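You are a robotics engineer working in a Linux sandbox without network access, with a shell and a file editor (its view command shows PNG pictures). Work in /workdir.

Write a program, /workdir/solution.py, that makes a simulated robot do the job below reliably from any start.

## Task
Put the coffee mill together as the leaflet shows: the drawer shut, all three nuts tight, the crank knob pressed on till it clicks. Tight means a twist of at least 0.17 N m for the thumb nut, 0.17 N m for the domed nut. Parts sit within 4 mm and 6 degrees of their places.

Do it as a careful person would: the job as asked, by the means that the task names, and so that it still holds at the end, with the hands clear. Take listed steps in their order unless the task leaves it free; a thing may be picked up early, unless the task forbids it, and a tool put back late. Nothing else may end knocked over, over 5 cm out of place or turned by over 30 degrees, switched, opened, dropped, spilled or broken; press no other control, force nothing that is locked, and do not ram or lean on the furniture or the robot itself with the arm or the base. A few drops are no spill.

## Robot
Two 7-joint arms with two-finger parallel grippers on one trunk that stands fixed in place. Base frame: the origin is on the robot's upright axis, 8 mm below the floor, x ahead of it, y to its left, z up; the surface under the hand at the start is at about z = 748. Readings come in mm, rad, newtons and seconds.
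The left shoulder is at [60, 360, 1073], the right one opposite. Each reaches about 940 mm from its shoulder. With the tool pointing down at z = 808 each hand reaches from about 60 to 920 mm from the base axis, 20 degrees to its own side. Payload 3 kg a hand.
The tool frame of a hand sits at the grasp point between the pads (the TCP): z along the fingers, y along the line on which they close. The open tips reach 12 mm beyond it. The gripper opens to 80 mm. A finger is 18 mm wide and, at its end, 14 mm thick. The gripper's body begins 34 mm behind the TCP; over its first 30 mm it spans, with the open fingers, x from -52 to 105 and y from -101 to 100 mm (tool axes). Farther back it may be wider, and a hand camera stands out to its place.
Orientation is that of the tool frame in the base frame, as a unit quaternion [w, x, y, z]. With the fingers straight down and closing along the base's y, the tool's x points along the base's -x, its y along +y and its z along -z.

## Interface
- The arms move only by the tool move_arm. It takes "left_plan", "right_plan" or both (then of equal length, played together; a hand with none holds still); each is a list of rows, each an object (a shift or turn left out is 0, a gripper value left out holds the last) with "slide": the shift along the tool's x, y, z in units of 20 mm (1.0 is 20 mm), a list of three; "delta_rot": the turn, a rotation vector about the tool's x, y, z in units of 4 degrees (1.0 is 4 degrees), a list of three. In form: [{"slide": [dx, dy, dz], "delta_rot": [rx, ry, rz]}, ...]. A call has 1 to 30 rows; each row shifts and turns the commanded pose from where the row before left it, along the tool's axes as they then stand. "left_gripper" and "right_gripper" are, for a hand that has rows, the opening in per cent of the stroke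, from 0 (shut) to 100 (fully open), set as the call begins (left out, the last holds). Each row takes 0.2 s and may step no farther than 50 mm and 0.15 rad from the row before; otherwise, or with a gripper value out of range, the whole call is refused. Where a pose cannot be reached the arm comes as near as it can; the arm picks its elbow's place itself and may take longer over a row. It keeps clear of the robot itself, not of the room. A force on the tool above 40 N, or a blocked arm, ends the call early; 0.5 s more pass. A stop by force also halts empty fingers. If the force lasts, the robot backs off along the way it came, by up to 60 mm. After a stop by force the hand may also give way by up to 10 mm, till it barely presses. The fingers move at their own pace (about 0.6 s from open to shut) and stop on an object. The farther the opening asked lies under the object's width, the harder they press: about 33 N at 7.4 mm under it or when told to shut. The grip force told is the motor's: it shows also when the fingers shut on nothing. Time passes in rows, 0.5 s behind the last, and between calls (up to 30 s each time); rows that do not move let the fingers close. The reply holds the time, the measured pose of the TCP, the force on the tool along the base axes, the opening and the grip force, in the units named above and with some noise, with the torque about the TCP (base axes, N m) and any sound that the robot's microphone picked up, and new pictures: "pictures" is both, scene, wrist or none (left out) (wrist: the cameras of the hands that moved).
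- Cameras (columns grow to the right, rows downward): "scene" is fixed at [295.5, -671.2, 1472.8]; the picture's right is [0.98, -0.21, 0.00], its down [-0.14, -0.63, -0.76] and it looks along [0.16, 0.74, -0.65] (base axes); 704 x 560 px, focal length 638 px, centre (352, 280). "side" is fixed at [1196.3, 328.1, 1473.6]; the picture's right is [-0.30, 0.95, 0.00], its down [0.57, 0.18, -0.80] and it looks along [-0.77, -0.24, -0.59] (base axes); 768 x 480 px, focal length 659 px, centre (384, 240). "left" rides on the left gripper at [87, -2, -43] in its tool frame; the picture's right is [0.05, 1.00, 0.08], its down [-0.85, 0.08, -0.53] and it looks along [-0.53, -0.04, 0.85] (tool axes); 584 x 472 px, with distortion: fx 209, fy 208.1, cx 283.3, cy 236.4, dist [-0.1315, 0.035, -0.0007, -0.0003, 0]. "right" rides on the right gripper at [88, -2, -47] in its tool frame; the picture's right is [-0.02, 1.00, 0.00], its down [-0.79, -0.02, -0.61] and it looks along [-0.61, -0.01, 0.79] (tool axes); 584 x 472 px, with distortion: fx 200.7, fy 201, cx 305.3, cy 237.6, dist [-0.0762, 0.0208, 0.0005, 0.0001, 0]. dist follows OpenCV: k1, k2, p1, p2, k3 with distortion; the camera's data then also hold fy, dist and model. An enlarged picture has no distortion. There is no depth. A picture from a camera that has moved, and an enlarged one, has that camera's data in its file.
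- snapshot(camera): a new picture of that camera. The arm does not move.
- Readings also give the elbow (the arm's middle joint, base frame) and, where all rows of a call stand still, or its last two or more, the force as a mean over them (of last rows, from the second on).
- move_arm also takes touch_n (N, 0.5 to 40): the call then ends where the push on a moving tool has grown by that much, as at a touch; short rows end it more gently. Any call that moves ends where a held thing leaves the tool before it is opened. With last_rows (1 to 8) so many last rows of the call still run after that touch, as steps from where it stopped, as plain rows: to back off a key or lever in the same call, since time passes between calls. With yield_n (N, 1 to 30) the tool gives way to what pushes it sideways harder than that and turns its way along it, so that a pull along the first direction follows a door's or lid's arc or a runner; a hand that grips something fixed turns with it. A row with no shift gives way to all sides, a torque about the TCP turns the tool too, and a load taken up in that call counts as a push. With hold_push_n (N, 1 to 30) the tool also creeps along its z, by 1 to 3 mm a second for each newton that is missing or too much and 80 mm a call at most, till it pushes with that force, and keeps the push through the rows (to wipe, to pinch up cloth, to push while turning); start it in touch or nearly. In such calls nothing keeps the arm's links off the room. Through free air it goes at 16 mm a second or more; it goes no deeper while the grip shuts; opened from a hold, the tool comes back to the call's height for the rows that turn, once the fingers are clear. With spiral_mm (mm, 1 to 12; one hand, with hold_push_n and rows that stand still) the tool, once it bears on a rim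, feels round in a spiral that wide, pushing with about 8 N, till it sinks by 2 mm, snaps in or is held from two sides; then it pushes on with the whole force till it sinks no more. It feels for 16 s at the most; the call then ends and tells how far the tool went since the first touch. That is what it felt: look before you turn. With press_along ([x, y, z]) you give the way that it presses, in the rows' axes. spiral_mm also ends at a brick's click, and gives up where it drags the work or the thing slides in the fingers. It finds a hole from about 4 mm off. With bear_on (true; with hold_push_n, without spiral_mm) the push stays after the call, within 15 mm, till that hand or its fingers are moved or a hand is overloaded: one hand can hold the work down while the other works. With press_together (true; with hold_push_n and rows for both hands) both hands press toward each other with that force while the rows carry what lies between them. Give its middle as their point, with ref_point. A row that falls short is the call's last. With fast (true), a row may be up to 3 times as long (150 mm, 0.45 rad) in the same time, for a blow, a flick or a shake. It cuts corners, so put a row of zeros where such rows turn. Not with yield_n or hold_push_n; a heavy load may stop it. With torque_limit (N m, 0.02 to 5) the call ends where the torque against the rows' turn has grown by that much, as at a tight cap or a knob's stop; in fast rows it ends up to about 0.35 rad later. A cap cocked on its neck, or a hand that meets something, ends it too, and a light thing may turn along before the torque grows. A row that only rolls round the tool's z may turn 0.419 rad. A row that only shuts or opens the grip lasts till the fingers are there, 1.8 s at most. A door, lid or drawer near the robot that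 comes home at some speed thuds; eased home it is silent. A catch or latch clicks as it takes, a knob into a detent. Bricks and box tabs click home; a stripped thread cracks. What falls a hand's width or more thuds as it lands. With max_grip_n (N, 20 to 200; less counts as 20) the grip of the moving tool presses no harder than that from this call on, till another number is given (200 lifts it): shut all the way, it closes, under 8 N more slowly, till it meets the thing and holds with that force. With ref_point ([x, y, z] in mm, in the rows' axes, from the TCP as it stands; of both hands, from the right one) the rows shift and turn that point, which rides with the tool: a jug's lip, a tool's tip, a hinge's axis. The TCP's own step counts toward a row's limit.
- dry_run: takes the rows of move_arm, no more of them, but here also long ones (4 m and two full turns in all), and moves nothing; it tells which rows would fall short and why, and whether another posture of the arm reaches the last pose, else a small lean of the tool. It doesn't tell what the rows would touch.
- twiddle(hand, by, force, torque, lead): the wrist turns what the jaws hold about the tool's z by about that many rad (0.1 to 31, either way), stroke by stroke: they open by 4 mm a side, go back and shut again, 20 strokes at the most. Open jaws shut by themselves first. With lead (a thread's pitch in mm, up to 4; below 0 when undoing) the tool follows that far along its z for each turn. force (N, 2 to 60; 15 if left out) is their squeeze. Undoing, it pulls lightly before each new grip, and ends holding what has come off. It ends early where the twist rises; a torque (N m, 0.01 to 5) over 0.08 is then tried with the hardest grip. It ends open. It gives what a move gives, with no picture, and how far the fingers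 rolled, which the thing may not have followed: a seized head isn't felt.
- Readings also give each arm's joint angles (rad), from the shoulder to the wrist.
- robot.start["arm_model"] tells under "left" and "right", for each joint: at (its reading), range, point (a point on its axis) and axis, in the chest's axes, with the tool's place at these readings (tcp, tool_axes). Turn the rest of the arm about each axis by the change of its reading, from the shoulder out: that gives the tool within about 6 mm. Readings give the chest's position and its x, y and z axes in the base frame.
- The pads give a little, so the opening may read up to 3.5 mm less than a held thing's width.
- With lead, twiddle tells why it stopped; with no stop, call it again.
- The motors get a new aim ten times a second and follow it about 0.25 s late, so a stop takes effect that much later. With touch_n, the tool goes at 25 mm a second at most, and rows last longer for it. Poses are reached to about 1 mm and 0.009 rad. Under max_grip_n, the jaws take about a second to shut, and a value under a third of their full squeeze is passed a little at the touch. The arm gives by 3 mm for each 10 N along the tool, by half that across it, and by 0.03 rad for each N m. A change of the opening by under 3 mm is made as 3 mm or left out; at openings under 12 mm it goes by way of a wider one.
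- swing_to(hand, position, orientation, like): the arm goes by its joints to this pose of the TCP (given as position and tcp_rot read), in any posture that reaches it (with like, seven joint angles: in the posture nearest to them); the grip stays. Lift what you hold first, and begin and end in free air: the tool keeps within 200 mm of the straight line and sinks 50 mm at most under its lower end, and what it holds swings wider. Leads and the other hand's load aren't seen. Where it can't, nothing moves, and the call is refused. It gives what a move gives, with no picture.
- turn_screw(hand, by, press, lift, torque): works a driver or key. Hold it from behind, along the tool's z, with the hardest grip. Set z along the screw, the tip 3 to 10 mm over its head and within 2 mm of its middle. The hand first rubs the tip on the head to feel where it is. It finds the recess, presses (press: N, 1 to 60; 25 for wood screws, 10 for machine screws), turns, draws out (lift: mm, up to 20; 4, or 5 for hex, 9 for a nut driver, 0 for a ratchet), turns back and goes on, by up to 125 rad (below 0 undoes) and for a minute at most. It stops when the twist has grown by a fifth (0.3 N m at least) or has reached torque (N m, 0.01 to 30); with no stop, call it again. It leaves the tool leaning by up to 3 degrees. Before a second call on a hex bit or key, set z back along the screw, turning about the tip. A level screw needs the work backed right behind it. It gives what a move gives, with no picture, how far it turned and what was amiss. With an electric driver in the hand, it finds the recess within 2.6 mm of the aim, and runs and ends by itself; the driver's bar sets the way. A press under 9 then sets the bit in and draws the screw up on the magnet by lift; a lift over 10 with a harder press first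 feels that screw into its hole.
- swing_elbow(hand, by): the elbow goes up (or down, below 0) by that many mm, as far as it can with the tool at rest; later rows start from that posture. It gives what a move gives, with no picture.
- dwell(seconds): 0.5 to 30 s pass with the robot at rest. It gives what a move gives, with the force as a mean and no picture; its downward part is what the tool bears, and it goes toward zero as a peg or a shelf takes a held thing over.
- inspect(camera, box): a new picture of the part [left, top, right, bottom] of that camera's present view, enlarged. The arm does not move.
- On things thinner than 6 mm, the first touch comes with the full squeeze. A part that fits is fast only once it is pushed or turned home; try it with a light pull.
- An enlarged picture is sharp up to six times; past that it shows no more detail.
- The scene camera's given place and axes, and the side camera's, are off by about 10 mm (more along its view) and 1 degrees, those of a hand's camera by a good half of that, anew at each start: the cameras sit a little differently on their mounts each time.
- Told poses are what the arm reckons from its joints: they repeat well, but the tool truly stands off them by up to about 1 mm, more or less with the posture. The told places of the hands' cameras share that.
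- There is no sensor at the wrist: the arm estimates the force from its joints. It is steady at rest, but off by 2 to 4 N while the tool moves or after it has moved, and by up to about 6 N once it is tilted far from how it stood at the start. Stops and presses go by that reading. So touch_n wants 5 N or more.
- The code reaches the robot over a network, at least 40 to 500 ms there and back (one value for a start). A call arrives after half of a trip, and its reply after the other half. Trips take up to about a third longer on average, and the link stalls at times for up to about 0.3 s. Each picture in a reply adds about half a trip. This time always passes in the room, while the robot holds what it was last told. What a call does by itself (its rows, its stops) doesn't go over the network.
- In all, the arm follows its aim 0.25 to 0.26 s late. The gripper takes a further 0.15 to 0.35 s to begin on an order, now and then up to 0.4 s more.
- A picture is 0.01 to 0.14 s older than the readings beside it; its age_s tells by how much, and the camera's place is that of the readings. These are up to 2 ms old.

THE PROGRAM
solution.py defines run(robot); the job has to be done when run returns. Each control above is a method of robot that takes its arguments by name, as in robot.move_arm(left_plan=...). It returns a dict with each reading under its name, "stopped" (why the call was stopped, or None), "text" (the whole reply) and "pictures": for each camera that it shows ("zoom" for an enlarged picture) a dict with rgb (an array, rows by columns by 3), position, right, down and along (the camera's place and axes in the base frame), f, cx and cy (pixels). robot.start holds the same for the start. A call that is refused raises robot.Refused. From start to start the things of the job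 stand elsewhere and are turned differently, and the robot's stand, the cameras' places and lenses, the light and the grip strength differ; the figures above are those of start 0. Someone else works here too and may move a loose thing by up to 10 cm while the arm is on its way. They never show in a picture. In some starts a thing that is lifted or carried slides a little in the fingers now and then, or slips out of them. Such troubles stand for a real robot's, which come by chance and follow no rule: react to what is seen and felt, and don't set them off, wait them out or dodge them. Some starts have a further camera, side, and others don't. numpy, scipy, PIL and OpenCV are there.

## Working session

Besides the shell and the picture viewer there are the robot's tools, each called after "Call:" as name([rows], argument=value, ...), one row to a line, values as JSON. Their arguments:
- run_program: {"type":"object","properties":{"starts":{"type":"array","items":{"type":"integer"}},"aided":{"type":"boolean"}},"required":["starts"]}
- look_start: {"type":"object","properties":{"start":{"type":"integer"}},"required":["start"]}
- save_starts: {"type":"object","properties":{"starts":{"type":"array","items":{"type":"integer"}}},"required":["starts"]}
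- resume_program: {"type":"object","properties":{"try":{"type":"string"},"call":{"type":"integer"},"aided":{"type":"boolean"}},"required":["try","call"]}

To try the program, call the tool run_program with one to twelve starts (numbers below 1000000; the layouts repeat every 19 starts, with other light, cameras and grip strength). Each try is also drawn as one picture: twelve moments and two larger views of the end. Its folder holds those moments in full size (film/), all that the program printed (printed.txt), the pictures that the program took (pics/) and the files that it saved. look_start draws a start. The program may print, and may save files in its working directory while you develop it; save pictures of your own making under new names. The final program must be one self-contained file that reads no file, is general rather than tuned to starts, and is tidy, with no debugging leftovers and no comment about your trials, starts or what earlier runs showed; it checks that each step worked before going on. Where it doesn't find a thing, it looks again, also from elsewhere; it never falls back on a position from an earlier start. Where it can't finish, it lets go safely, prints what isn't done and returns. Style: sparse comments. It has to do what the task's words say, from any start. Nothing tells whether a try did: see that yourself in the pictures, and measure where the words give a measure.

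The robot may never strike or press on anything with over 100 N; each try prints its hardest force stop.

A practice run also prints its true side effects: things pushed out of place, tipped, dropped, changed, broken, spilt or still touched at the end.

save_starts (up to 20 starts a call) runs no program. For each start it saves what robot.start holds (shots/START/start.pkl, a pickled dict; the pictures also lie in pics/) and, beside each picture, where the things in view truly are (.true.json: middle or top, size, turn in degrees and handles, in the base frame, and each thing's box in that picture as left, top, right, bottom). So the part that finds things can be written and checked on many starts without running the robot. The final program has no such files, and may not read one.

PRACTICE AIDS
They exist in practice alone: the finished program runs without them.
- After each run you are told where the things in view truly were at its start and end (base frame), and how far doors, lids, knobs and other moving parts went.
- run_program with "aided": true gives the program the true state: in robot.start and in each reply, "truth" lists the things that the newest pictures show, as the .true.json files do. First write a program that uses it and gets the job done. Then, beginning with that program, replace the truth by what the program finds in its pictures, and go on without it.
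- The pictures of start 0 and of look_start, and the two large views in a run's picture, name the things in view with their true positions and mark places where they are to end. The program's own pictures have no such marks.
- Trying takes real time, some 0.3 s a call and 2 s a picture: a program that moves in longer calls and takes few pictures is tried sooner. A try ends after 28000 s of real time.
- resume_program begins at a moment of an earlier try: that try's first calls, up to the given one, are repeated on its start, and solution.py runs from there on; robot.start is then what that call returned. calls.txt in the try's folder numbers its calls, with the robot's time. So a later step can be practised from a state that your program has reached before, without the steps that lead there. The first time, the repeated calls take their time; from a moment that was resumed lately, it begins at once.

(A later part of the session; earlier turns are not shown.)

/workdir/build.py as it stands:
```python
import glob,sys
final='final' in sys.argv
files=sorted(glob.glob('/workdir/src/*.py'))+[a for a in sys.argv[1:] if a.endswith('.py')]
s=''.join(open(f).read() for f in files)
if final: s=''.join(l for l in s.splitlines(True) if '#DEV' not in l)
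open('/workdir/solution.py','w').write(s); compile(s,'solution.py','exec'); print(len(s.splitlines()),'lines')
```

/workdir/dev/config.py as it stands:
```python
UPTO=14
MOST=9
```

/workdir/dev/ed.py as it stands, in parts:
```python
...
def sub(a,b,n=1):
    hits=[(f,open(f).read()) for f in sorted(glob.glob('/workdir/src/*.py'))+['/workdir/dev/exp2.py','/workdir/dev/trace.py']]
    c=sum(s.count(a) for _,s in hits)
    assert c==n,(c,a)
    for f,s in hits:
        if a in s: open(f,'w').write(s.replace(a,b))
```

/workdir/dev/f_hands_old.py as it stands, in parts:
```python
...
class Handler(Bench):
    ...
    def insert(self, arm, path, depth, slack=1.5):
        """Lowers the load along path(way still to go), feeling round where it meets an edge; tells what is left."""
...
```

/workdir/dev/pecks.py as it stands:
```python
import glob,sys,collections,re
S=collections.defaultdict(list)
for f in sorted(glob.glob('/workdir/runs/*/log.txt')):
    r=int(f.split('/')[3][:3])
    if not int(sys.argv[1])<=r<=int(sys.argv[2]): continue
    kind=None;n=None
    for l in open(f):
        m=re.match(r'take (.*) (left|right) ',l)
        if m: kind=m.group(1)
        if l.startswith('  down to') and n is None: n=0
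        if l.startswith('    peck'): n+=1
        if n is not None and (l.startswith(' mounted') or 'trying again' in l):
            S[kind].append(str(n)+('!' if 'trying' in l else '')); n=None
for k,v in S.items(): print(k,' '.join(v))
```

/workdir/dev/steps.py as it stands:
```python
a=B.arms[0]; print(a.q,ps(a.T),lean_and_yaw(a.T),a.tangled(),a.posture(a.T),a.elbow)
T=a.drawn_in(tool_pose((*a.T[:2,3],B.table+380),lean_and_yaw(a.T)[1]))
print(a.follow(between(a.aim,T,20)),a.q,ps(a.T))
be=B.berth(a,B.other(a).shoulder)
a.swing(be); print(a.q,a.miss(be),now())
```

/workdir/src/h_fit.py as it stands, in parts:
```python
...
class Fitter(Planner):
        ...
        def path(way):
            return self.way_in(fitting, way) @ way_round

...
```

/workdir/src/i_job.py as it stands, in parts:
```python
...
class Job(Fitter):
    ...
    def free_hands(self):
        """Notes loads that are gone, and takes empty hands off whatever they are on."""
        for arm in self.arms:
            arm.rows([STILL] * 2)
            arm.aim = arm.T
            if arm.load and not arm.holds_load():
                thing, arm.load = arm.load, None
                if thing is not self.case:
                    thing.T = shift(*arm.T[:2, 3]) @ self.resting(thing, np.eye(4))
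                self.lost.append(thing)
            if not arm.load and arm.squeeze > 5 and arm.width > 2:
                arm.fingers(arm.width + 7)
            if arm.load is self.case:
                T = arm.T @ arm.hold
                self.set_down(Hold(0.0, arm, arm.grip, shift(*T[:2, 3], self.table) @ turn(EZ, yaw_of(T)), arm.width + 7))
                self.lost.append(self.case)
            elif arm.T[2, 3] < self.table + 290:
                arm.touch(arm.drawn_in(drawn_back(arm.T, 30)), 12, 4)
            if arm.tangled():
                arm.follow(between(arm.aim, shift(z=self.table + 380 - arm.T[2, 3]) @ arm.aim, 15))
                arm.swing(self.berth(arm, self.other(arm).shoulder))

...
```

```bash
cd /workdir && cat > /tmp/e.py <<'E'
import sys; sys.path.insert(0,'/workdir/dev'); from ed import *
sub("if arm.load is self.case:","if arm.load and arm.load is self.case:")
E
python3 /tmp/e.py; sed -n 36,60p runs/035_start32/log.txt | cut -c1-170; echo ....; sed -n 298,312p runs/035_start32/log.txt | cut -c1-170; echo ....; sed -n 326,400p runs/035_start32/log.txt | grep -v "^  mill.* 0\.[5-9][0-9]*$" | cut -c1-170; echo; echo 33; sed -n 62,128p runs/035_start33/log.txt | cut -c1-150
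```

```text
  width 52.5 52.0 26.5 z -1.1
  inhand [-0.31 -0.05  0.13] yaw -0.3 tilt 0.1 0.66 52.5 vs grip [ 0.64  0.01 -0.36] yaw 0.2 tilt 0.3
  set down [-0.03 -0.08 -0.61] yaw 0.2 tilt 0.2
take case left 1.1 lean 0 open 14 t=149 n=84
  see case [672.87 346.08 743.2 ] yaw -177.1 tilt 0.0 0.71 0.0
  see case [672.38 346.05 743.2 ] yaw -177.1 tilt 0.0 0.7 0.0
  width 40.6 40.8 26.7 z 0.6
  set down [-0.18  0.29  3.33] yaw 0.1 tilt 0.9
  mill [-0.58  1.33  0.08] yaw -0.1 tilt 0.0 0.68
== saved 108 (14, None) t=178 n=108
take drawer left 4.8 lean 28 open 14 t=178 n=108
  see drawer [345.92 494.16 743.26] yaw -146.7 tilt 0.0 0.56 0.0
  see drawer [345.71 498.33 743.26] yaw -145.5 tilt 0.0 0.13 0.0
the drawer is not where it was; trying again
!! TROUBLE t=186 n=112 mount>put_on>fetch>take
== saved 112 (14, None) t=186 n=112
  other knob [('[489.72 129.7  753.33] yaw 116.8 tilt 78.9', np.float64(0.56))]
 find drawer [([368.0, 535.0], 0.62), ([367.0, 534.0], 0.59), ([423.0, 463.0], 0.48)]
  see drawer [366.92 537.04 743.29] yaw -141.9 tilt 0.0 0.59 0.0
site 3.0 [672.65 348.03 743.29] yaw 167.5 tilt 0.0 from [672.65 348.03 743.29] yaw 167.5 tilt 0.0
carry drawer to [437.84 359.45 743.21] yaw -150.0 tilt 0.0
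take drawer left 1.0 lean 0 open 14 t=202 n=124
  see drawer [367.05 537.59 743.28] yaw -142.0 tilt 0.0 0.59 0.0
  see drawer [367.17 538.17 743.27] yaw -142.0 tilt 0.0 0.59 0.0
  width 3.4 3.5 27.3 z -0.3
....
    peck 0.09 [1.02 0.41] [ 0.38 -0.32] 0.0 [ 1.7 -4.7  4.5]
    peck 1.19 [1.16 0.5 ] [0.31 0.17] 0.0 [ 2.4 -5.4  4.2]
  mill [ 0.07 -0.39 -0.39] yaw -0.1 tilt 0.0 0.64
  over sleeve [ -1.08   0.11 148.14] yaw 135.0 tilt 0.8 [0.26, 0.69] T: d[-0.76 -0.21  1.06] yaw 109 tilt 0
 mounted sleeve [-0.88  0.44  0.83] t=1096 n=610
== saved 610 (4, None) t=1096 n=610
take setting ring left 1.0 lean 0 open 14 t=1096 n=610
  see setting ring [531.26 436.88 743.4 ] yaw -67.3 tilt 0.0 0.55 0.0
the setting ring lies otherwise than it seemed to; trying again
!! TROUBLE t=1100 n=612 mount>put_on>fetch>take
== saved 612 (4, None) t=1100 n=612
take setting ring left 1.0 lean 0 open 14 t=1105 n=615
  see setting ring [530.96 436.55 743.41] yaw -67.4 tilt 0.0 0.55 0.0
  see setting ring [530.58 437.27 743.33] yaw -67.1 tilt 0.0 0.55 0.0
  width 35.7 36.9 27.0 z -0.3
....
  see crank [469.87 -32.58 741.97] yaw -22.9 tilt 0.6 0.7 0.0
  width 20.6 20.4 27.5 z -1.4
  inhand [-0.29 -0.02 -0.44] yaw -0.2 tilt 5.3 0.65 20.6 vs grip [ 1.36 -0.19  0.97] yaw -0.2 tilt 5.5
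  mill [ 0.06  0.11 -0.48] yaw 0.0 tilt 0.0 0.47
  host [-0.4   0.5  52.84] yaw -168.9 tilt 0.6 [ -1.47  -0.32 192.83] [(-4, 0.62), (-6, 0.61), (4, 0.6), (-25, 0.48), (31, 0.45), (47, 0.46)] 
  inhand [-0.25 -0.12  0.2 ] yaw -0.0 tilt 0.1 0.67 20.6 vs grip [ 1.15 -0.06  0.75] yaw -0.1 tilt 5.5
  down to 8.6 [0.19 0.34] [-1.2  0.3  1.1] t=1176 n=664
    peck -0.41 [-0.3  -0.15] [-0.26  0.09] 0.0 [-7.   1.9  6.3]
    peck -0.51 [ 0.44 -0.23] [-0.17 -0.33] 7.0 [-2.8  0.9  4.9]
    peck -0.61 [ 0.74 -0.19] [ 0.14 -0.03] -7.0 [-2.6  1.1  5.3]
    peck -1.61 [-0.52  0.09] [-0.68 -0.13] 14.0 [-4.4  0.1  7.7]
    peck -0.61 [ 1.12 -0.01] [0.6  0.14] -14.0 [-3.2  1.   6.6]
    peck -0.71 [-0.19  0.57] [-0.28 -0.01] 0.0 [-4.3  0.6  6.1]
    peck -0.52 [ 0.69 -0.56] [-0.04 -0.72] 7.0 [-3.6  1.1  6.1]
  over crank [ -1.12  -0.31 175.66] yaw 15.8 tilt 4.4 [0.66, 0.66] T: d[-1.31 -0.74 -0.47] yaw 16 tilt 7
 mounted crank [5.5  0.22 4.38] t=1197 n=677
the crank is not in its place; trying again
!! TROUBLE t=1197 n=677 mount
== saved 677 (3, None) t=1197 n=677
take crank left 1.7 lean 4 open 14 t=1203 n=680
  see crank [667.92 337.48 918.45] yaw -179.2 tilt 4.4 0.64 0.0
  see crank [667.8  337.56 919.45] yaw -179.1 tilt 7.1 0.7 0.0
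  width 20.6 20.4 27.3 z 165.7
  inhand [-0.17 -0.04  0.12] yaw -0.2 tilt 0.2 0.67 20.6 vs grip [ 0.   -0.18  0.18] yaw -0.1 tilt 0.3
  mill [ 0.31 -0.1  -0.18] yaw 0.0 tilt 0.0 0.48
  host [-0.4   0.5  52.85] yaw -166.0 tilt 0.5 [ -1.38  -0.02 192.85] [(-1, 0.66), (-21, 0.56), (6, 0.65), (-32, 0.49), (23, 0.53), (38, 0.5)] 
  inhand [-0.05 -0.17  0.07] yaw -0.1 tilt 0.1 0.69 20.6 vs grip [-0.08  0.01  0.12] yaw -0.0 tilt 0.5
  down to 8.49 [-0.03  0.04] [-0.1 -0.8  0.3] t=1227 n=699
    peck 2.9 [0.45 0.  ] [0.26 0.23] 0.0 [ 0.4 -0.2 -0.3]
  down to 0.09 [ 0.07 -0.05] [1.1 1.6 5.2] t=1231 n=701
  over crank [ -0.9   -0.38 170.3 ] yaw 14.9 tilt 4.5 [0.7, 0.69] T: d[ 0.06 -0.51 -0.02] yaw 15 tilt 5
 mounted crank [0.14 0.55 4.46] t=1237 n=707
== saved 707 (2, None) t=1237 n=707
take domed nut left 1.0 lean 0 open 14 t=1237 n=707
  see domed nut [428.77  93.3  743.22] yaw -86.0 tilt 0.0 0.64 -0.36
  see domed nut [429.22  93.95 743.18] yaw -85.5 tilt 0.0 0.57 -0.33
  width 20.2 20.8 27.0 z -1.0
  bias [ 0.12 -0.   -0.  ] yaw -0.1 tilt 0.4
   > 1254.4 left stopped in row 8 (left hand): the held thing left the tool; the commanded pose is now the measured one
the left arm stopped: stopped in row 8 (left hand): the held thing left the tool; the commanded pose is now the measured one; trying again
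!! TROUBLE t=1254 n=718 mount>put_on>line_up>travel>fly>go
== saved 718 (2, None) t=1254 n=718
  other knob [('[492.72 134.09 753.33] yaw 112.1 tilt 78.9', np.float64(0.64))]
 find domed nut [([570.0, 53.0], 0.6), ([566.0, 50.0], 0.47), ([566.0, 56.0], 0.45)]
  see domed nut [570.79  54.62 759.32] yaw 23.3 tilt 139.0 0.59 -0.17
carry domed nut to [510.13  57.87 751.65] yaw 135.0 tilt 65.0
take domed nut right 4.4 lean 24 open 14 t=1267 n=730
  see domed nut [568.13  54.36 759.32] yaw -153.1 tilt 139.0 0.67 -0.14
  see domed nut [568.64  54.4  758.62] yaw -153.8 tilt 139.3 0.64 -0.36
  width 20.2 21.1 27.2 z -0.8
  bias [-0.54 -0.05 -0.28] yaw 0.2 tilt 0.5
  inhand [ 0.24 -0.13  0.12] yaw -0.1 tilt 0.2 0.64 20.2 vs grip [ 0.37 -0.44 -0.59] yaw 0.6 tilt 0.4
  set down [-1.2  -0.26 -0.16] yaw 0.3 tilt 0.2
 find domed nut [([512.0, 55.0], 0.58), ([519.0, 47.0], 0.45), ([522.0, 43.0], 0.42)]
  see domed nut [512.12  54.46 753.97] yaw 126.6 tilt 90.0 0.66 -0.25
carry domed nut to [564.    54.37 745.12] yaw 90.0 tilt 15.0
take domed nut left 9.4 lean 50 open 14 t=1319 n=758
  see domed nut [513.89  54.6  753.97] yaw -52.1 tilt 90.0 0.59 -0.12
  see domed nut [513.85  54.53 753.96] yaw -50.8 tilt 90.0 0.6 -0.13
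  width 20.3 21.1 27.2 z -0.1
  bias [0.06 0.   0.  ] yaw 0.0 tilt 0.2
  inhand [-0.61  0.56 -0.05] yaw 0.1 tilt 0.2 0.62 20.3 vs grip [-0.43 -0.53  0.74] yaw -0.1 tilt 0.1
  set down [-0.32 -0.68 -2.2 ] yaw 0.3 tilt 0.3
 find domed nut [([565.0, 55.0], 0.55), ([565.0, 57.0], 0.48), ([564.0, 57.0], 0.46)]
  see domed nut [565.96  56.57 743.11] yaw -2.0 tilt 0.0 0.6 -0.32
take domed nut left 1.0 lean 0 open 14 t=1390 n=786
  see domed nut [566.    56.74 743.1 ] yaw -79.2 tilt 0.0 0.59 -0.32
  see domed nut [566.11  57.71 743.08] yaw -87.1 tilt 0.0 0.55 -0.32
  width 20.2 20.8 26.6 z -1.9
  bias [ 0.21 -0.   -0.08] yaw 0.1 tilt 0.4
  inhand [ 0.1  -0.19 -0.01] yaw 0.2 tilt 0.0 0.65 20.2 vs grip [ 0.07 -0.09 -0.09] yaw -0.1 tilt 0.4

33
 mounted drawer [59.49  0.33  2.47] t=311 n=154
== saved 154 (14, 2) t=311 n=154
  mill [ 0.47  0.61 -1.09] yaw -0.1 tilt 0.0 0.63
  pushed [-0.37  0.05 -1.02] yaw -0.4 tilt 0.2 [-12.   -1.1   3. ]
  mill [-0.4   3.19  0.5 ] yaw 0.2 tilt 0.0 0.48
  over drawer [  0.17 -59.92  12.25] yaw 0.1 tilt 0.4 [0.03, 0.72, 0.5, 0.51, 0.37, 0.24, 0.2, 0.11, 0.1, 0.08, 0.06, 0.04, 0.03] T: d[-1.32 -0.52  0.
== saved 165 (13, None) t=334 n=165
take ring left 1.0 lean 0 open 14 t=334 n=165
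  see ring [696.2  363.1  732.36] yaw -45.2 tilt 0.0 0.68 0.0
  see ring [696.09 363.02 732.44] yaw -45.1 tilt 0.0 0.71 0.0
  width 54.5 54.9 43.0 z 0.7
  inhand [-0.06 -0.61 -0.1 ] yaw 0.3 tilt 0.2 0.68 54.5 vs grip [ 0.74 -0.05  0.26] yaw -0.3 tilt 0.4
  mill [ 0.03  0.01 -0.3 ] yaw 0.2 tilt 0.0 0.71
  mill [-0.09  0.   -0.14] yaw 0.0 tilt 0.0 0.7
  inhand [ 0.46  0.05 -0.01] yaw -0.0 tilt 0.1 0.73 54.5 vs grip [ 0.35 -0.02  0.27] yaw -0.3 tilt 0.5
  down to 20.68 [-1.43 -0.68] [ 1.4 -0.1 -2. ] t=375 n=188
    peck -0.79 [0. 0.] [-0.77 -0.43] 0.0 [ 1.5 -2.   2.1]
    peck -0.59 [0.41 0.14] [0.01 0.01] 0.0 [ 2.8 -0.4  3.1]
    peck -0.59 [0.89 0.14] [0.46 0.03] -0.0 [ 4.1 -0.3  1.5]
    peck -0.39 [-0.13  0.43] [-0.34  0.11] 0.0 [ 1.2 -0.9  4.2]
    peck -0.99 [ 0.45 -0.43] [-0.13  0.13] -0.0 [ 2.1 -0.9  5. ]
    peck -0.4 [0.79 0.66] [0.57 0.57] 0.0 [-1.  -1.9  4.1]
    peck -0.29 [ 0.93 -0.38] [0.69 0.4 ] 0.0 [ 3.2 -0.3  2.9]
    peck 0.21 [-0.58  0.27] [-1.17  0.49] -0.0 [-0.1 -0.6  5. ]
    peck -0.39 [ 0.34 -0.65] [0.25 0.06] 0.0 [0.5 0.9 5. ]
    peck -0.19 [ 1.37 -0.41] [1.51 0.32] -0.0 [2.6 0.3 2.8]
    peck -0.19 [ 0.13 -0.76] [-0.35  0.26] 0.0 [1.7 0.5 4.7]
    peck -0.39 [ 0.9  -0.83] [ 0.29 -0.16] 0.0 [ 1.8 -1.1  2. ]
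    peck 0.01 [0.17 0.49] [-0.13  0.16] -0.0 [ 0.1 -1.2  1.6]
    peck -0.39 [ 0.02 -0.82] [-0.56 -0.2 ] 0.0 [0.6 0.6 3.1]
    peck -0.19 [ 1.39 -0.54] [0.52 0.22] -0.0 [2.  1.5 2.9]
    peck 0.01 [0.07 0.63] [-0.31  0.28] 0.0 [ 0.2 -1.9  2.3]
the ring did not go in; trying again
!! TROUBLE t=410 n=205 mount>put_on
== saved 205 (13, None) t=410 n=205
  inhand [-6.47 -0.02  1.85] yaw -0.5 tilt 10.1 0.69 53.5 vs grip [ 0.32 -0.21 -1.  ] yaw 0.1 tilt 9.9
the ring has turned in the fingers; trying again
!! TROUBLE t=416 n=210 mount>put_on>line_up>check_hold
== saved 210 (13, None) t=416 n=210
carry ring to [432.   112.   731.93] yaw -90.0 tilt 0.0
   > 426.1 left stopped in row 17 (left hand): the held thing left the tool; the commanded pose is now the measured one
the left arm stopped: stopped in row 17 (left hand): the held thing left the tool; the commanded pose is now the measured one; trying again
!! TROUBLE t=426 n=214 mount>put_on>fetch>carry>travel>fly>go
== saved 214 (13, None) t=426 n=214
   > 434.3 left left hand out of reach, approached as far as the arm can: row 1
  elbow left 141 75 [-0.09 -0.4   0.62  2.35  0.25  1.13 -0.99] (np.float64(1.0164207160486554), np.float64(0.20165892176107386))
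  on mill? [ -1.03  -0.56 100.39] yaw 29.3 tilt 4.1 0.2
 find ring [([436.0, 111.0], 0.67), ([347.0, 165.0], 0.39), ([436.0, 107.0], 0.34)]
  see ring [436.67 111.24 731.91] yaw -0.2 tilt 0.0 0.69 0.0
take ring left 1.0 lean 0 open 14 t=442 n=229
  see ring [436.72 110.89 731.94] yaw -75.5 tilt 0.0 0.69 0.0
  see ring [436.83 110.79 732.03] yaw -76.3 tilt 0.0 0.62 0.0
  width 55.1 54.9 42.9 z 0.7
  inhand [ 0.48 -0.34  0.18] yaw 0.1 tilt 0.4 0.65 55.1 vs grip [-0.69 -0.2  -0.89] yaw -0.3 tilt 0.2
  mill [ 0.09 -0.15  0.33] yaw -0.0 tilt 0.0 0.67
  mill [-0.08  0.03 -0.05] yaw 0.0 tilt 0.0 0.68
  inhand [ 0.01  0.25 -0.05] yaw 0.1 tilt 0.0 0.72 55.1 vs grip [-0.67  0.06 -0.84] yaw -0.4 tilt 0.2
  down to 0.49 [-0.26 -0.36] [-0.8 -0.4 -0.9] t=471 n=250
  mill [ 0.01  0.11 -0.18] yaw -0.0 tilt 0.0 0.7
  over ring [-0.35 -0.7  78.55] yaw 31.6 tilt 0.1 [0.72, 0.72] T: d[-0.07  0.02 -0.2 ] yaw 153 tilt 0
 mounted ring [0.73 0.78 0.14] t=476 n=256
== saved 256 (12, None) t=476 n=256
take spindle right 1.1 lean 0 open 14 t=476 n=256
  see spindle [380.07 267.58 732.21] yaw 91.2 tilt 0.0 0.6 0.0
  see spindle [379.74 267.73 732.2 ] yaw 89.8 tilt 0.0 0.63 0.0
  width 6.7 6.7 42.5 z -0.3
   > 502.8 right stopped in row 4 (right hand): the held thing left the tool; the commanded pose is now the measured one
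```

```bash
cd /workdir && cat src/c_parts.py
```

```text
# ---------------------------------------------------------------- the mill (nominal mm; each start has its own scale)

CASE_TOP, CASE_FRONT, CASE_FLOOR, CASE_LEDGE = 95.0, 56.9, 11.6, 66.3
STUD_X, STUD_SHOULDER, STUD_TOP = 59.1, 143.4, 162.0
DRAWER_HALF, DRAWER_KNOB = 39.55, (0, -23.0, 23.8)
LID_KNOB_Y, CRANK_PIN_X, REST_TOP = 30.45, 85.9, 13.3


def segment(r, y, z, n=25):
    a = np.linspace(np.arcsin(y / r), np.pi - np.arcsin(y / r), n)
    return np.c_[r * np.cos(a), r * np.sin(a), np.full(n, z)]


def cog(z):
    a = np.radians(np.arange(4)[:, None] * 90 + 3.75 * np.array([2, 3, 6, 7, 9, 10, 14, 15, 17, 18, 21, 22])).ravel()
    r = np.tile([17.5, 19.0, 19.0, 17.5], 12)
    return np.c_[r * np.cos(a), r * np.sin(a), np.full(48, z)]


def square_hole():
    return block(-3.55, 3.55, -3.55, 3.55, 7.4, 7.52)


def case_mesh():
    def face(a, z0, z1, y):
        return np.array([[a, y, z1], [a, y, z0], [-a, y, z0], [-a, y, z1]])

    stud = lathe((5.24, CASE_TOP), (5.24, STUD_SHOULDER), (2.85, STUD_SHOULDER), (2.85, 160.5), (1.9, STUD_TOP), n=20)
    walls = loft([face(40.66, 11.42, 53.46, 48), face(40.66, 11.42, 53.46, -CASE_FRONT),
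                  face(64.5, 11.41, 84.25, -CASE_FRONT), face(64.5, 11.41, 84.25, CASE_FRONT)])
    return (block(-73.8, 73.8, -CASE_LEDGE, CASE_LEDGE, 0.9, 11.4) + walls + holed_plate(72.2, 62.65, 23.4, 84.25, CASE_TOP)
            + block(-23.85, 23.85, -CASE_FRONT - 0.1, -CASE_FRONT, 63.6, 76.6)
            + stud.moved(shift(STUD_X)) + stud.moved(shift(-STUD_X)))


def part_meshes():
    hole, rail = lathe((3.43, -0.02), (3.43, 7.27), n=24), block(-3.7, 3.7, -46, 46, 4, REST_TOP)
    return {
        'case': case_mesh(),
        'drawer': loft([oblong(-39.55, 39.55, 0, 101.1, 0), oblong(-39.55, 39.55, 0, 101.1, 40.1),
                        oblong(-35.58, 35.58, 0.1, 97.1, 40.1), oblong(-35.58, 35.58, 0.1, 97.1, 3.5)])
        + block(-45.17, 45.17, -7.8, 0.2, 0.7, 45.8)
        + lathe((4.1, 7.8), (4.1, 19.5), (9.55, 19.5), (9.55, 27.6), n=24).moved(shift(z=23.8) @ turn(EX, 90)),
        'ring': lathe((22.88, 0.2), (22.88, 21.4), (26.7, 21.4), (26.7, 31.8), (17.9, 31.8), (17.9, 0.2), closed=True),
        'spindle': lathe((2.4, 0), (2.4, 7.3), (15.3, 7.3), (15.3, 13.5), (6.5, 41.3), (4.73, 41.3), (4.73, 110.6), n=24)
        + block(-3.15, 3.15, -3.15, 3.15, 110.6, 128.6) + lathe((2.83, 128.6), (2.83, 138.5), (1.85, 140), n=20),
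        'hopper': lathe((30.47, 0.5), (30.47, 13.5), (49.5, 38.45), (49.5, 47.5), (46.6, 47.5), (46.6, 39.5),
                        (25.86, 11.2), (27.2, 10.6), (27.2, 0.5), closed=True, n=60),
        'bridge': block(-70.45, 70.45, -10.4, 10.4, 0, 7.25) + lathe((5.2, -0.02), (5.2, 7.27), n=24)
        + hole.moved(shift(STUD_X)) + hole.moved(shift(-STUD_X)),
        'thumb nut': lathe((7.5, 0), (7.5, 2.9), (11.8, 2.9), (11.8, 12), (9.5, 12.65), (4, 12.65), (3.2, 11.88))
        + lathe((3.2, 11), (3.2, 11.9)),
        'lid': loft([segment(45.55, 12.35, 0), segment(45.55, 12.35, 6.05)])
        + loft([segment(50.8, 11.6, 6.05), segment(50.8, 11.6, 8.45)])
        + lathe((4.66, 8.45), (4.66, 11.3), (6.65, 13.3), (6.65, 22.3), (5.15, 23.8), n=24).moved(shift(y=LID_KNOB_Y)),
        'sleeve': lathe((8.6, 0), (8.6, 12.65), (5.5, 12.65), (5.2, 0), closed=True),
        'setting ring': loft([cog(0), cog(7.5)]) + square_hole(),
        'crank': block(-10.32, 10.32, -10.32, 10.32, 0, 10.6) + block(-3.62, 3.62, -3.62, 3.62, -0.02, 10.62)
        + block(10.32, 93.3, -6.55, 6.55, 0.9, 6.4)
        + lathe((3.8, 6.4), (3.8, 23.7), (2.8, 24.7), n=20).moved(shift(CRANK_PIN_X)),
        'domed nut': lathe((7.47, 0), (7.47, 3.15), (10.9, 3.15), (10.9, 12.25), (7.5, 12.65), (7.5, 15.15),
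                           (3.65, 18.55)),
        'knob': lathe((4.6, 12), (4.6, 0), (10.43, 0), (10.43, 17.73))
        + lathe((10.5, 17.73), (15.07, 23.7), (15.07, 34.2), (12.7, 37.55), (6.2, 39.9)),
        'rest': block(-66.5, 66.5, -47, 47, 0, 4) + rail.moved(shift(40.5)) + rail.moved(shift(-40.5)),
        'holder': block(-28.6, 28.6, -28.6, 28.6, 0, 5) + lathe((22.9, 5), (22.9, 22.7), (16.5, 22.7), (16.5, 10.5)),
    }


def leaflet_meshes(width):
    """The lower rim of the leaning leaflet, by which it is found, and the room that it takes up."""
    a = width / 2
    bars = block(-a, a, 0, 2, 0, 1), block(-a, 2 - a, 2, 130, 0, 1), block(a - 2, a, 2, 130, 0, 1)
    solid = loft([oblong(-a - 10, a + 10, 0, 0.95 * a, 0), oblong(-a - 10, a + 10, 0.93 * a, 0.95 * a, 1.29 * a)])
    return [bar.moved(turn(EX, 54)) for bar in bars], solid


ROUND = 24
TURNS = {'case': 1, 'drawer': 1, 'spindle': 4, 'bridge': 2, 'lid': 1, 'setting ring': 4, 'crank': 1,
         'rest': 2, 'holder': 4}
# the ways in which a part can lie, other than upright
TIPPED = {
    'drawer': [turn(EY, 90), turn(EY, -90), turn(EX, 183.2), turn(EX, -90)],
    'ring': [turn(EY, 79.8), turn(EY, 180)],
    'spindle': [turn(EY, 95.7)],
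    'hopper': [turn(EY, 63.4), turn(EY, 180)],
    'bridge': [turn(EX, 90)],
    'thumb nut': [turn(EY, 90), turn(EY, 180)],
    'lid': [turn(EX, 132), turn(EX, -134.5), turn(EX, 180)],
    'sleeve': [turn(EY, 90)],
    'setting ring': [turn(EY, 90)],
    'crank': [turn(EX, 90), turn(EX, -90), turn(EY, 190.2)],
    'domed nut': [turn(EY, 90), turn(EY, 139)],
    'knob': [turn(EY, 78.9), turn(EY, 180)],
    'holder': [turn(EY, 180)],
}
# the ranges of log(red / green), log(green / blue) and log(brightness)
BRASS, STEEL = ((-0.1, 0.7, 3.3), (0.55, 3.0, 5.1)), ((-0.2, -0.15, 4.0), (0.3, 0.42, 5.5))
IRON, WOOD = ((-0.5, -0.25, 2.0), (0.35, 0.45, 3.8)), ((0.05, 0.15, 3.5), (0.55, 1.2, 5.3))
STUFF = {'ring': STEEL, 'spindle': STEEL, 'sleeve': STEEL, 'bridge': IRON, 'crank': IRON, 'lid': BRASS, 'thumb nut': BRASS,
         'setting ring': BRASS, 'domed nut': BRASS, 'hopper': ((0.6, -0.3, 2.8), (2.2, 1.6, 4.5))}
# where a part that lies on a wrong side can be pinched: x, y, z, its width there and the yaw of the pads
WAISTS = {'drawer': [(*DRAWER_KNOB, 18.6, -90)], 'ring': [(0, 0, 25.0, 53.0, 0)], 'hopper': [(0, 0, 7.0, 60.6, 0)],
          'thumb nut': [(0, 0, 6.0, 23.0, 0)], 'sleeve': [(0, 0, 6.3, 16.6, 0)], 'setting ring': [(0, 0, 3.7, 37.3, 0)],
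          'domed nut': [(0, 0, 7.7, 21.4, 0)], 'knob': [(0, 0, 9.0, 20.5, 0)],
          'crank': [(70, 0, 3.6, 13.1, 0), (CRANK_PIN_X, 0, 20.0, 7.2, 90), (CRANK_PIN_X, 0, 20.0, 7.2, -90)]}
# the heights at which a fallen part may come to lie in or on another thing
PERCHES = {'case': CASE_TOP, 'drawer': 3.5, 'lid': 8.45, 'rest': 4.0}
LOOK_ALIKE = {'thumb nut': 'domed nut', 'domed nut': 'thumb nut'}

# seat: the part's pose on the case; depth: its way in from the first contact; release: how far short of the seat the
# hand lets it go; slack: how far short it may come to rest; play: how far it may be turned while feeling for its way in
Fitting = namedtuple('Fitting', 'kind seat depth release slack play host', defaults=(0.0, 2.2, 0.0, None))
LEAFLET = [
    Fitting('drawer', shift(0, -CASE_FRONT, CASE_FLOOR), 101.0, release=59.0, slack=82.0),
    Fitting('ring', shift(z=74.5), 20.5),
    Fitting('spindle', shift(z=54.2), 52.0),
    Fitting('hopper', shift(z=CASE_TOP), 10.4),
    Fitting('bridge', shift(z=STUD_SHOULDER), 50.5, release=8.0, play=1.0, host='spindle'),
    Fitting('thumb nut', shift(STUD_X, 0, 150.8), 11.7, slack=8.8),
    Fitting('thumb nut', shift(-STUD_X, 0, 150.8), 11.7, slack=8.8),
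    Fitting('lid', shift(z=136.4), 14.0),
    Fitting('lid', shift(z=136.4) @ turn(EZ, 180), 14.0),
    Fitting('sleeve', shift(z=150.8), 43.2, host='spindle'),
    Fitting('setting ring', shift(z=164.8), 29.2, play=7.0, host='spindle'),
    Fitting('crank', shift(z=172.2), 21.8, play=7.0, host='spindle'),
    Fitting('domed nut', shift(z=182.8), 11.2, slack=8.8, host='spindle'),
    Fitting('knob', shift(CRANK_PIN_X, 0, 180.1), 16.8, slack=10.0, host='crank'),
]

# G: the tool's pose in the part's frame; exact: whether the part can be fitted from this grip
Grip = namedtuple('Grip', 'G width cost exact')
DOWN = pose(R=np.diag([-1.0, 1.0, -1.0]))
AT_DRAWER_KNOB = pose(DRAWER_KNOB) @ turn(EZ, -90) @ turn(EY, 41) @ DOWN @ shift(-3, 0, -6.5)


def slant(grip):
    return angle(-grip.G[:3, 2], EZ)


def pinches(kind, scale):
    return [Grip(pose(np.array(point) * scale) @ turn(EZ, side) @ turn(EY, pitch) @ turn(EZ, yaw) @ DOWN @ shift(aside, 0, -7.5),
                 width * scale, 0.0, False) for *point, width, side in WAISTS.get(kind, [])
            for pitch in range(20, 91 if point[0] == CRANK_PIN_X else 166, 5) for yaw in (0, 180) for aside in (-3.5, 3.5)]


def part_grips(scale):
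    def grips(point, width, yaws=(0,), exact=15, roll=0, cost=0.0, pitches=(0, -15, 15, -26, 26, -36, 36, -45, 45)):
        return [Grip(pose(np.array(point) * scale) @ turn(EX, roll) @ turn(EZ, yaw) @ turn(EY, pitch) @ DOWN,
                     width * scale, cost, abs(pitch) <= exact) for pitch in pitches for yaw in yaws]

    both, round_about, never = (0, 180), range(0, 360, 30), -1
    return {
        'case': [g for y in (-42.5, 42.5) for g in grips((0, y, 88), 41.3, both, pitches=(0,))],
        'drawer': [g for x in (-37.57, 37.57) for g in grips((x, 18, 40), 3.5, (90,), 20, pitches=(-20,))
                   + grips((x, 40, 38), 3.5, (90, -90), never)] + grips((0, 99.1, 38), 3.5, both, never, cost=2.0),
        'ring': grips((0, 0, 35.5), 52.6),
        'spindle': grips((0, 0, 123), 6.4, exact=26) + grips((-7.6, 0, 96), 9.2, exact=51, pitches=(-51,))
        + [g for x in (-1, 1) for g in grips((4 * x, 0, 58), 9.0, exact=never, pitches=(96 * x, 76 * x))],
        'hopper': grips((0, 44.8, 35.5), 4.6, both, roll=-33),
        'bridge': grips((0, 0, 14.5), 20.7, exact=0),
        'thumb nut': grips((0, 0, 15), 22),
        'lid': grips((0, LID_KNOB_Y, 24.5), 12, round_about),
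        'sleeve': grips((0, 0, 14.2), 16),
        'setting ring': grips((0, 0, 13.6), 37.3, (0, 30, 60), 0),
        'crank': grips((0, 0, 14.5), 20.6, both, 0) + grips((35, 0, 14), 13.1, both, never, cost=1.0)
        + grips((CRANK_PIN_X, 0, 21), 6, round_about, never, cost=3.0),
        'domed nut': grips((0, 0, 15.5), 21),
        'knob': grips((0, 0, 31), 29.3, pitches=(0, -15, 15)) + grips((-2.5, 0, 31.5), 29.3, exact=42, pitches=(-42,))
        + [g for x in (-1, 1) for g in grips((3 * x, 0, 29.5), 29.3, exact=never, pitches=(79 * x, 59 * x, 99 * x))]
        + grips((0, 7, 20), 39.3, both, never, -90, 2.0, (0,)),
    }
```

```bash
cd /workdir && python3 dev/pecks.py 30 35; printf 'UPTO=2\nMOST=6\n' > dev/config.py; python3 build.py dev/trace.py dev/exp2.py
```

```text
ring 0 0 0 2 24! 0 24! 0 0 0 16! 0
spindle 0 0 0 0 0 0 0 0 0
hopper 0 2 0 1 0 3 0 8 1
bridge 13 0 0 0 21 14 8 0 1
thumb nut 0 0 0 0 0 0 0 0 0 0 0 0 0 0 0 0
lid 0 0 0 0 0 0 31 0 0 0 0 0 0 0 0
sleeve 1 0 1 10 10 12 13
setting ring 0 0 0 10 10 10 10 0 0
crank 8! 0 0 0 0 7 1 0
domed nut 0 2 0 0 0 0
knob 0 0 1 0 0
2512 lines
```

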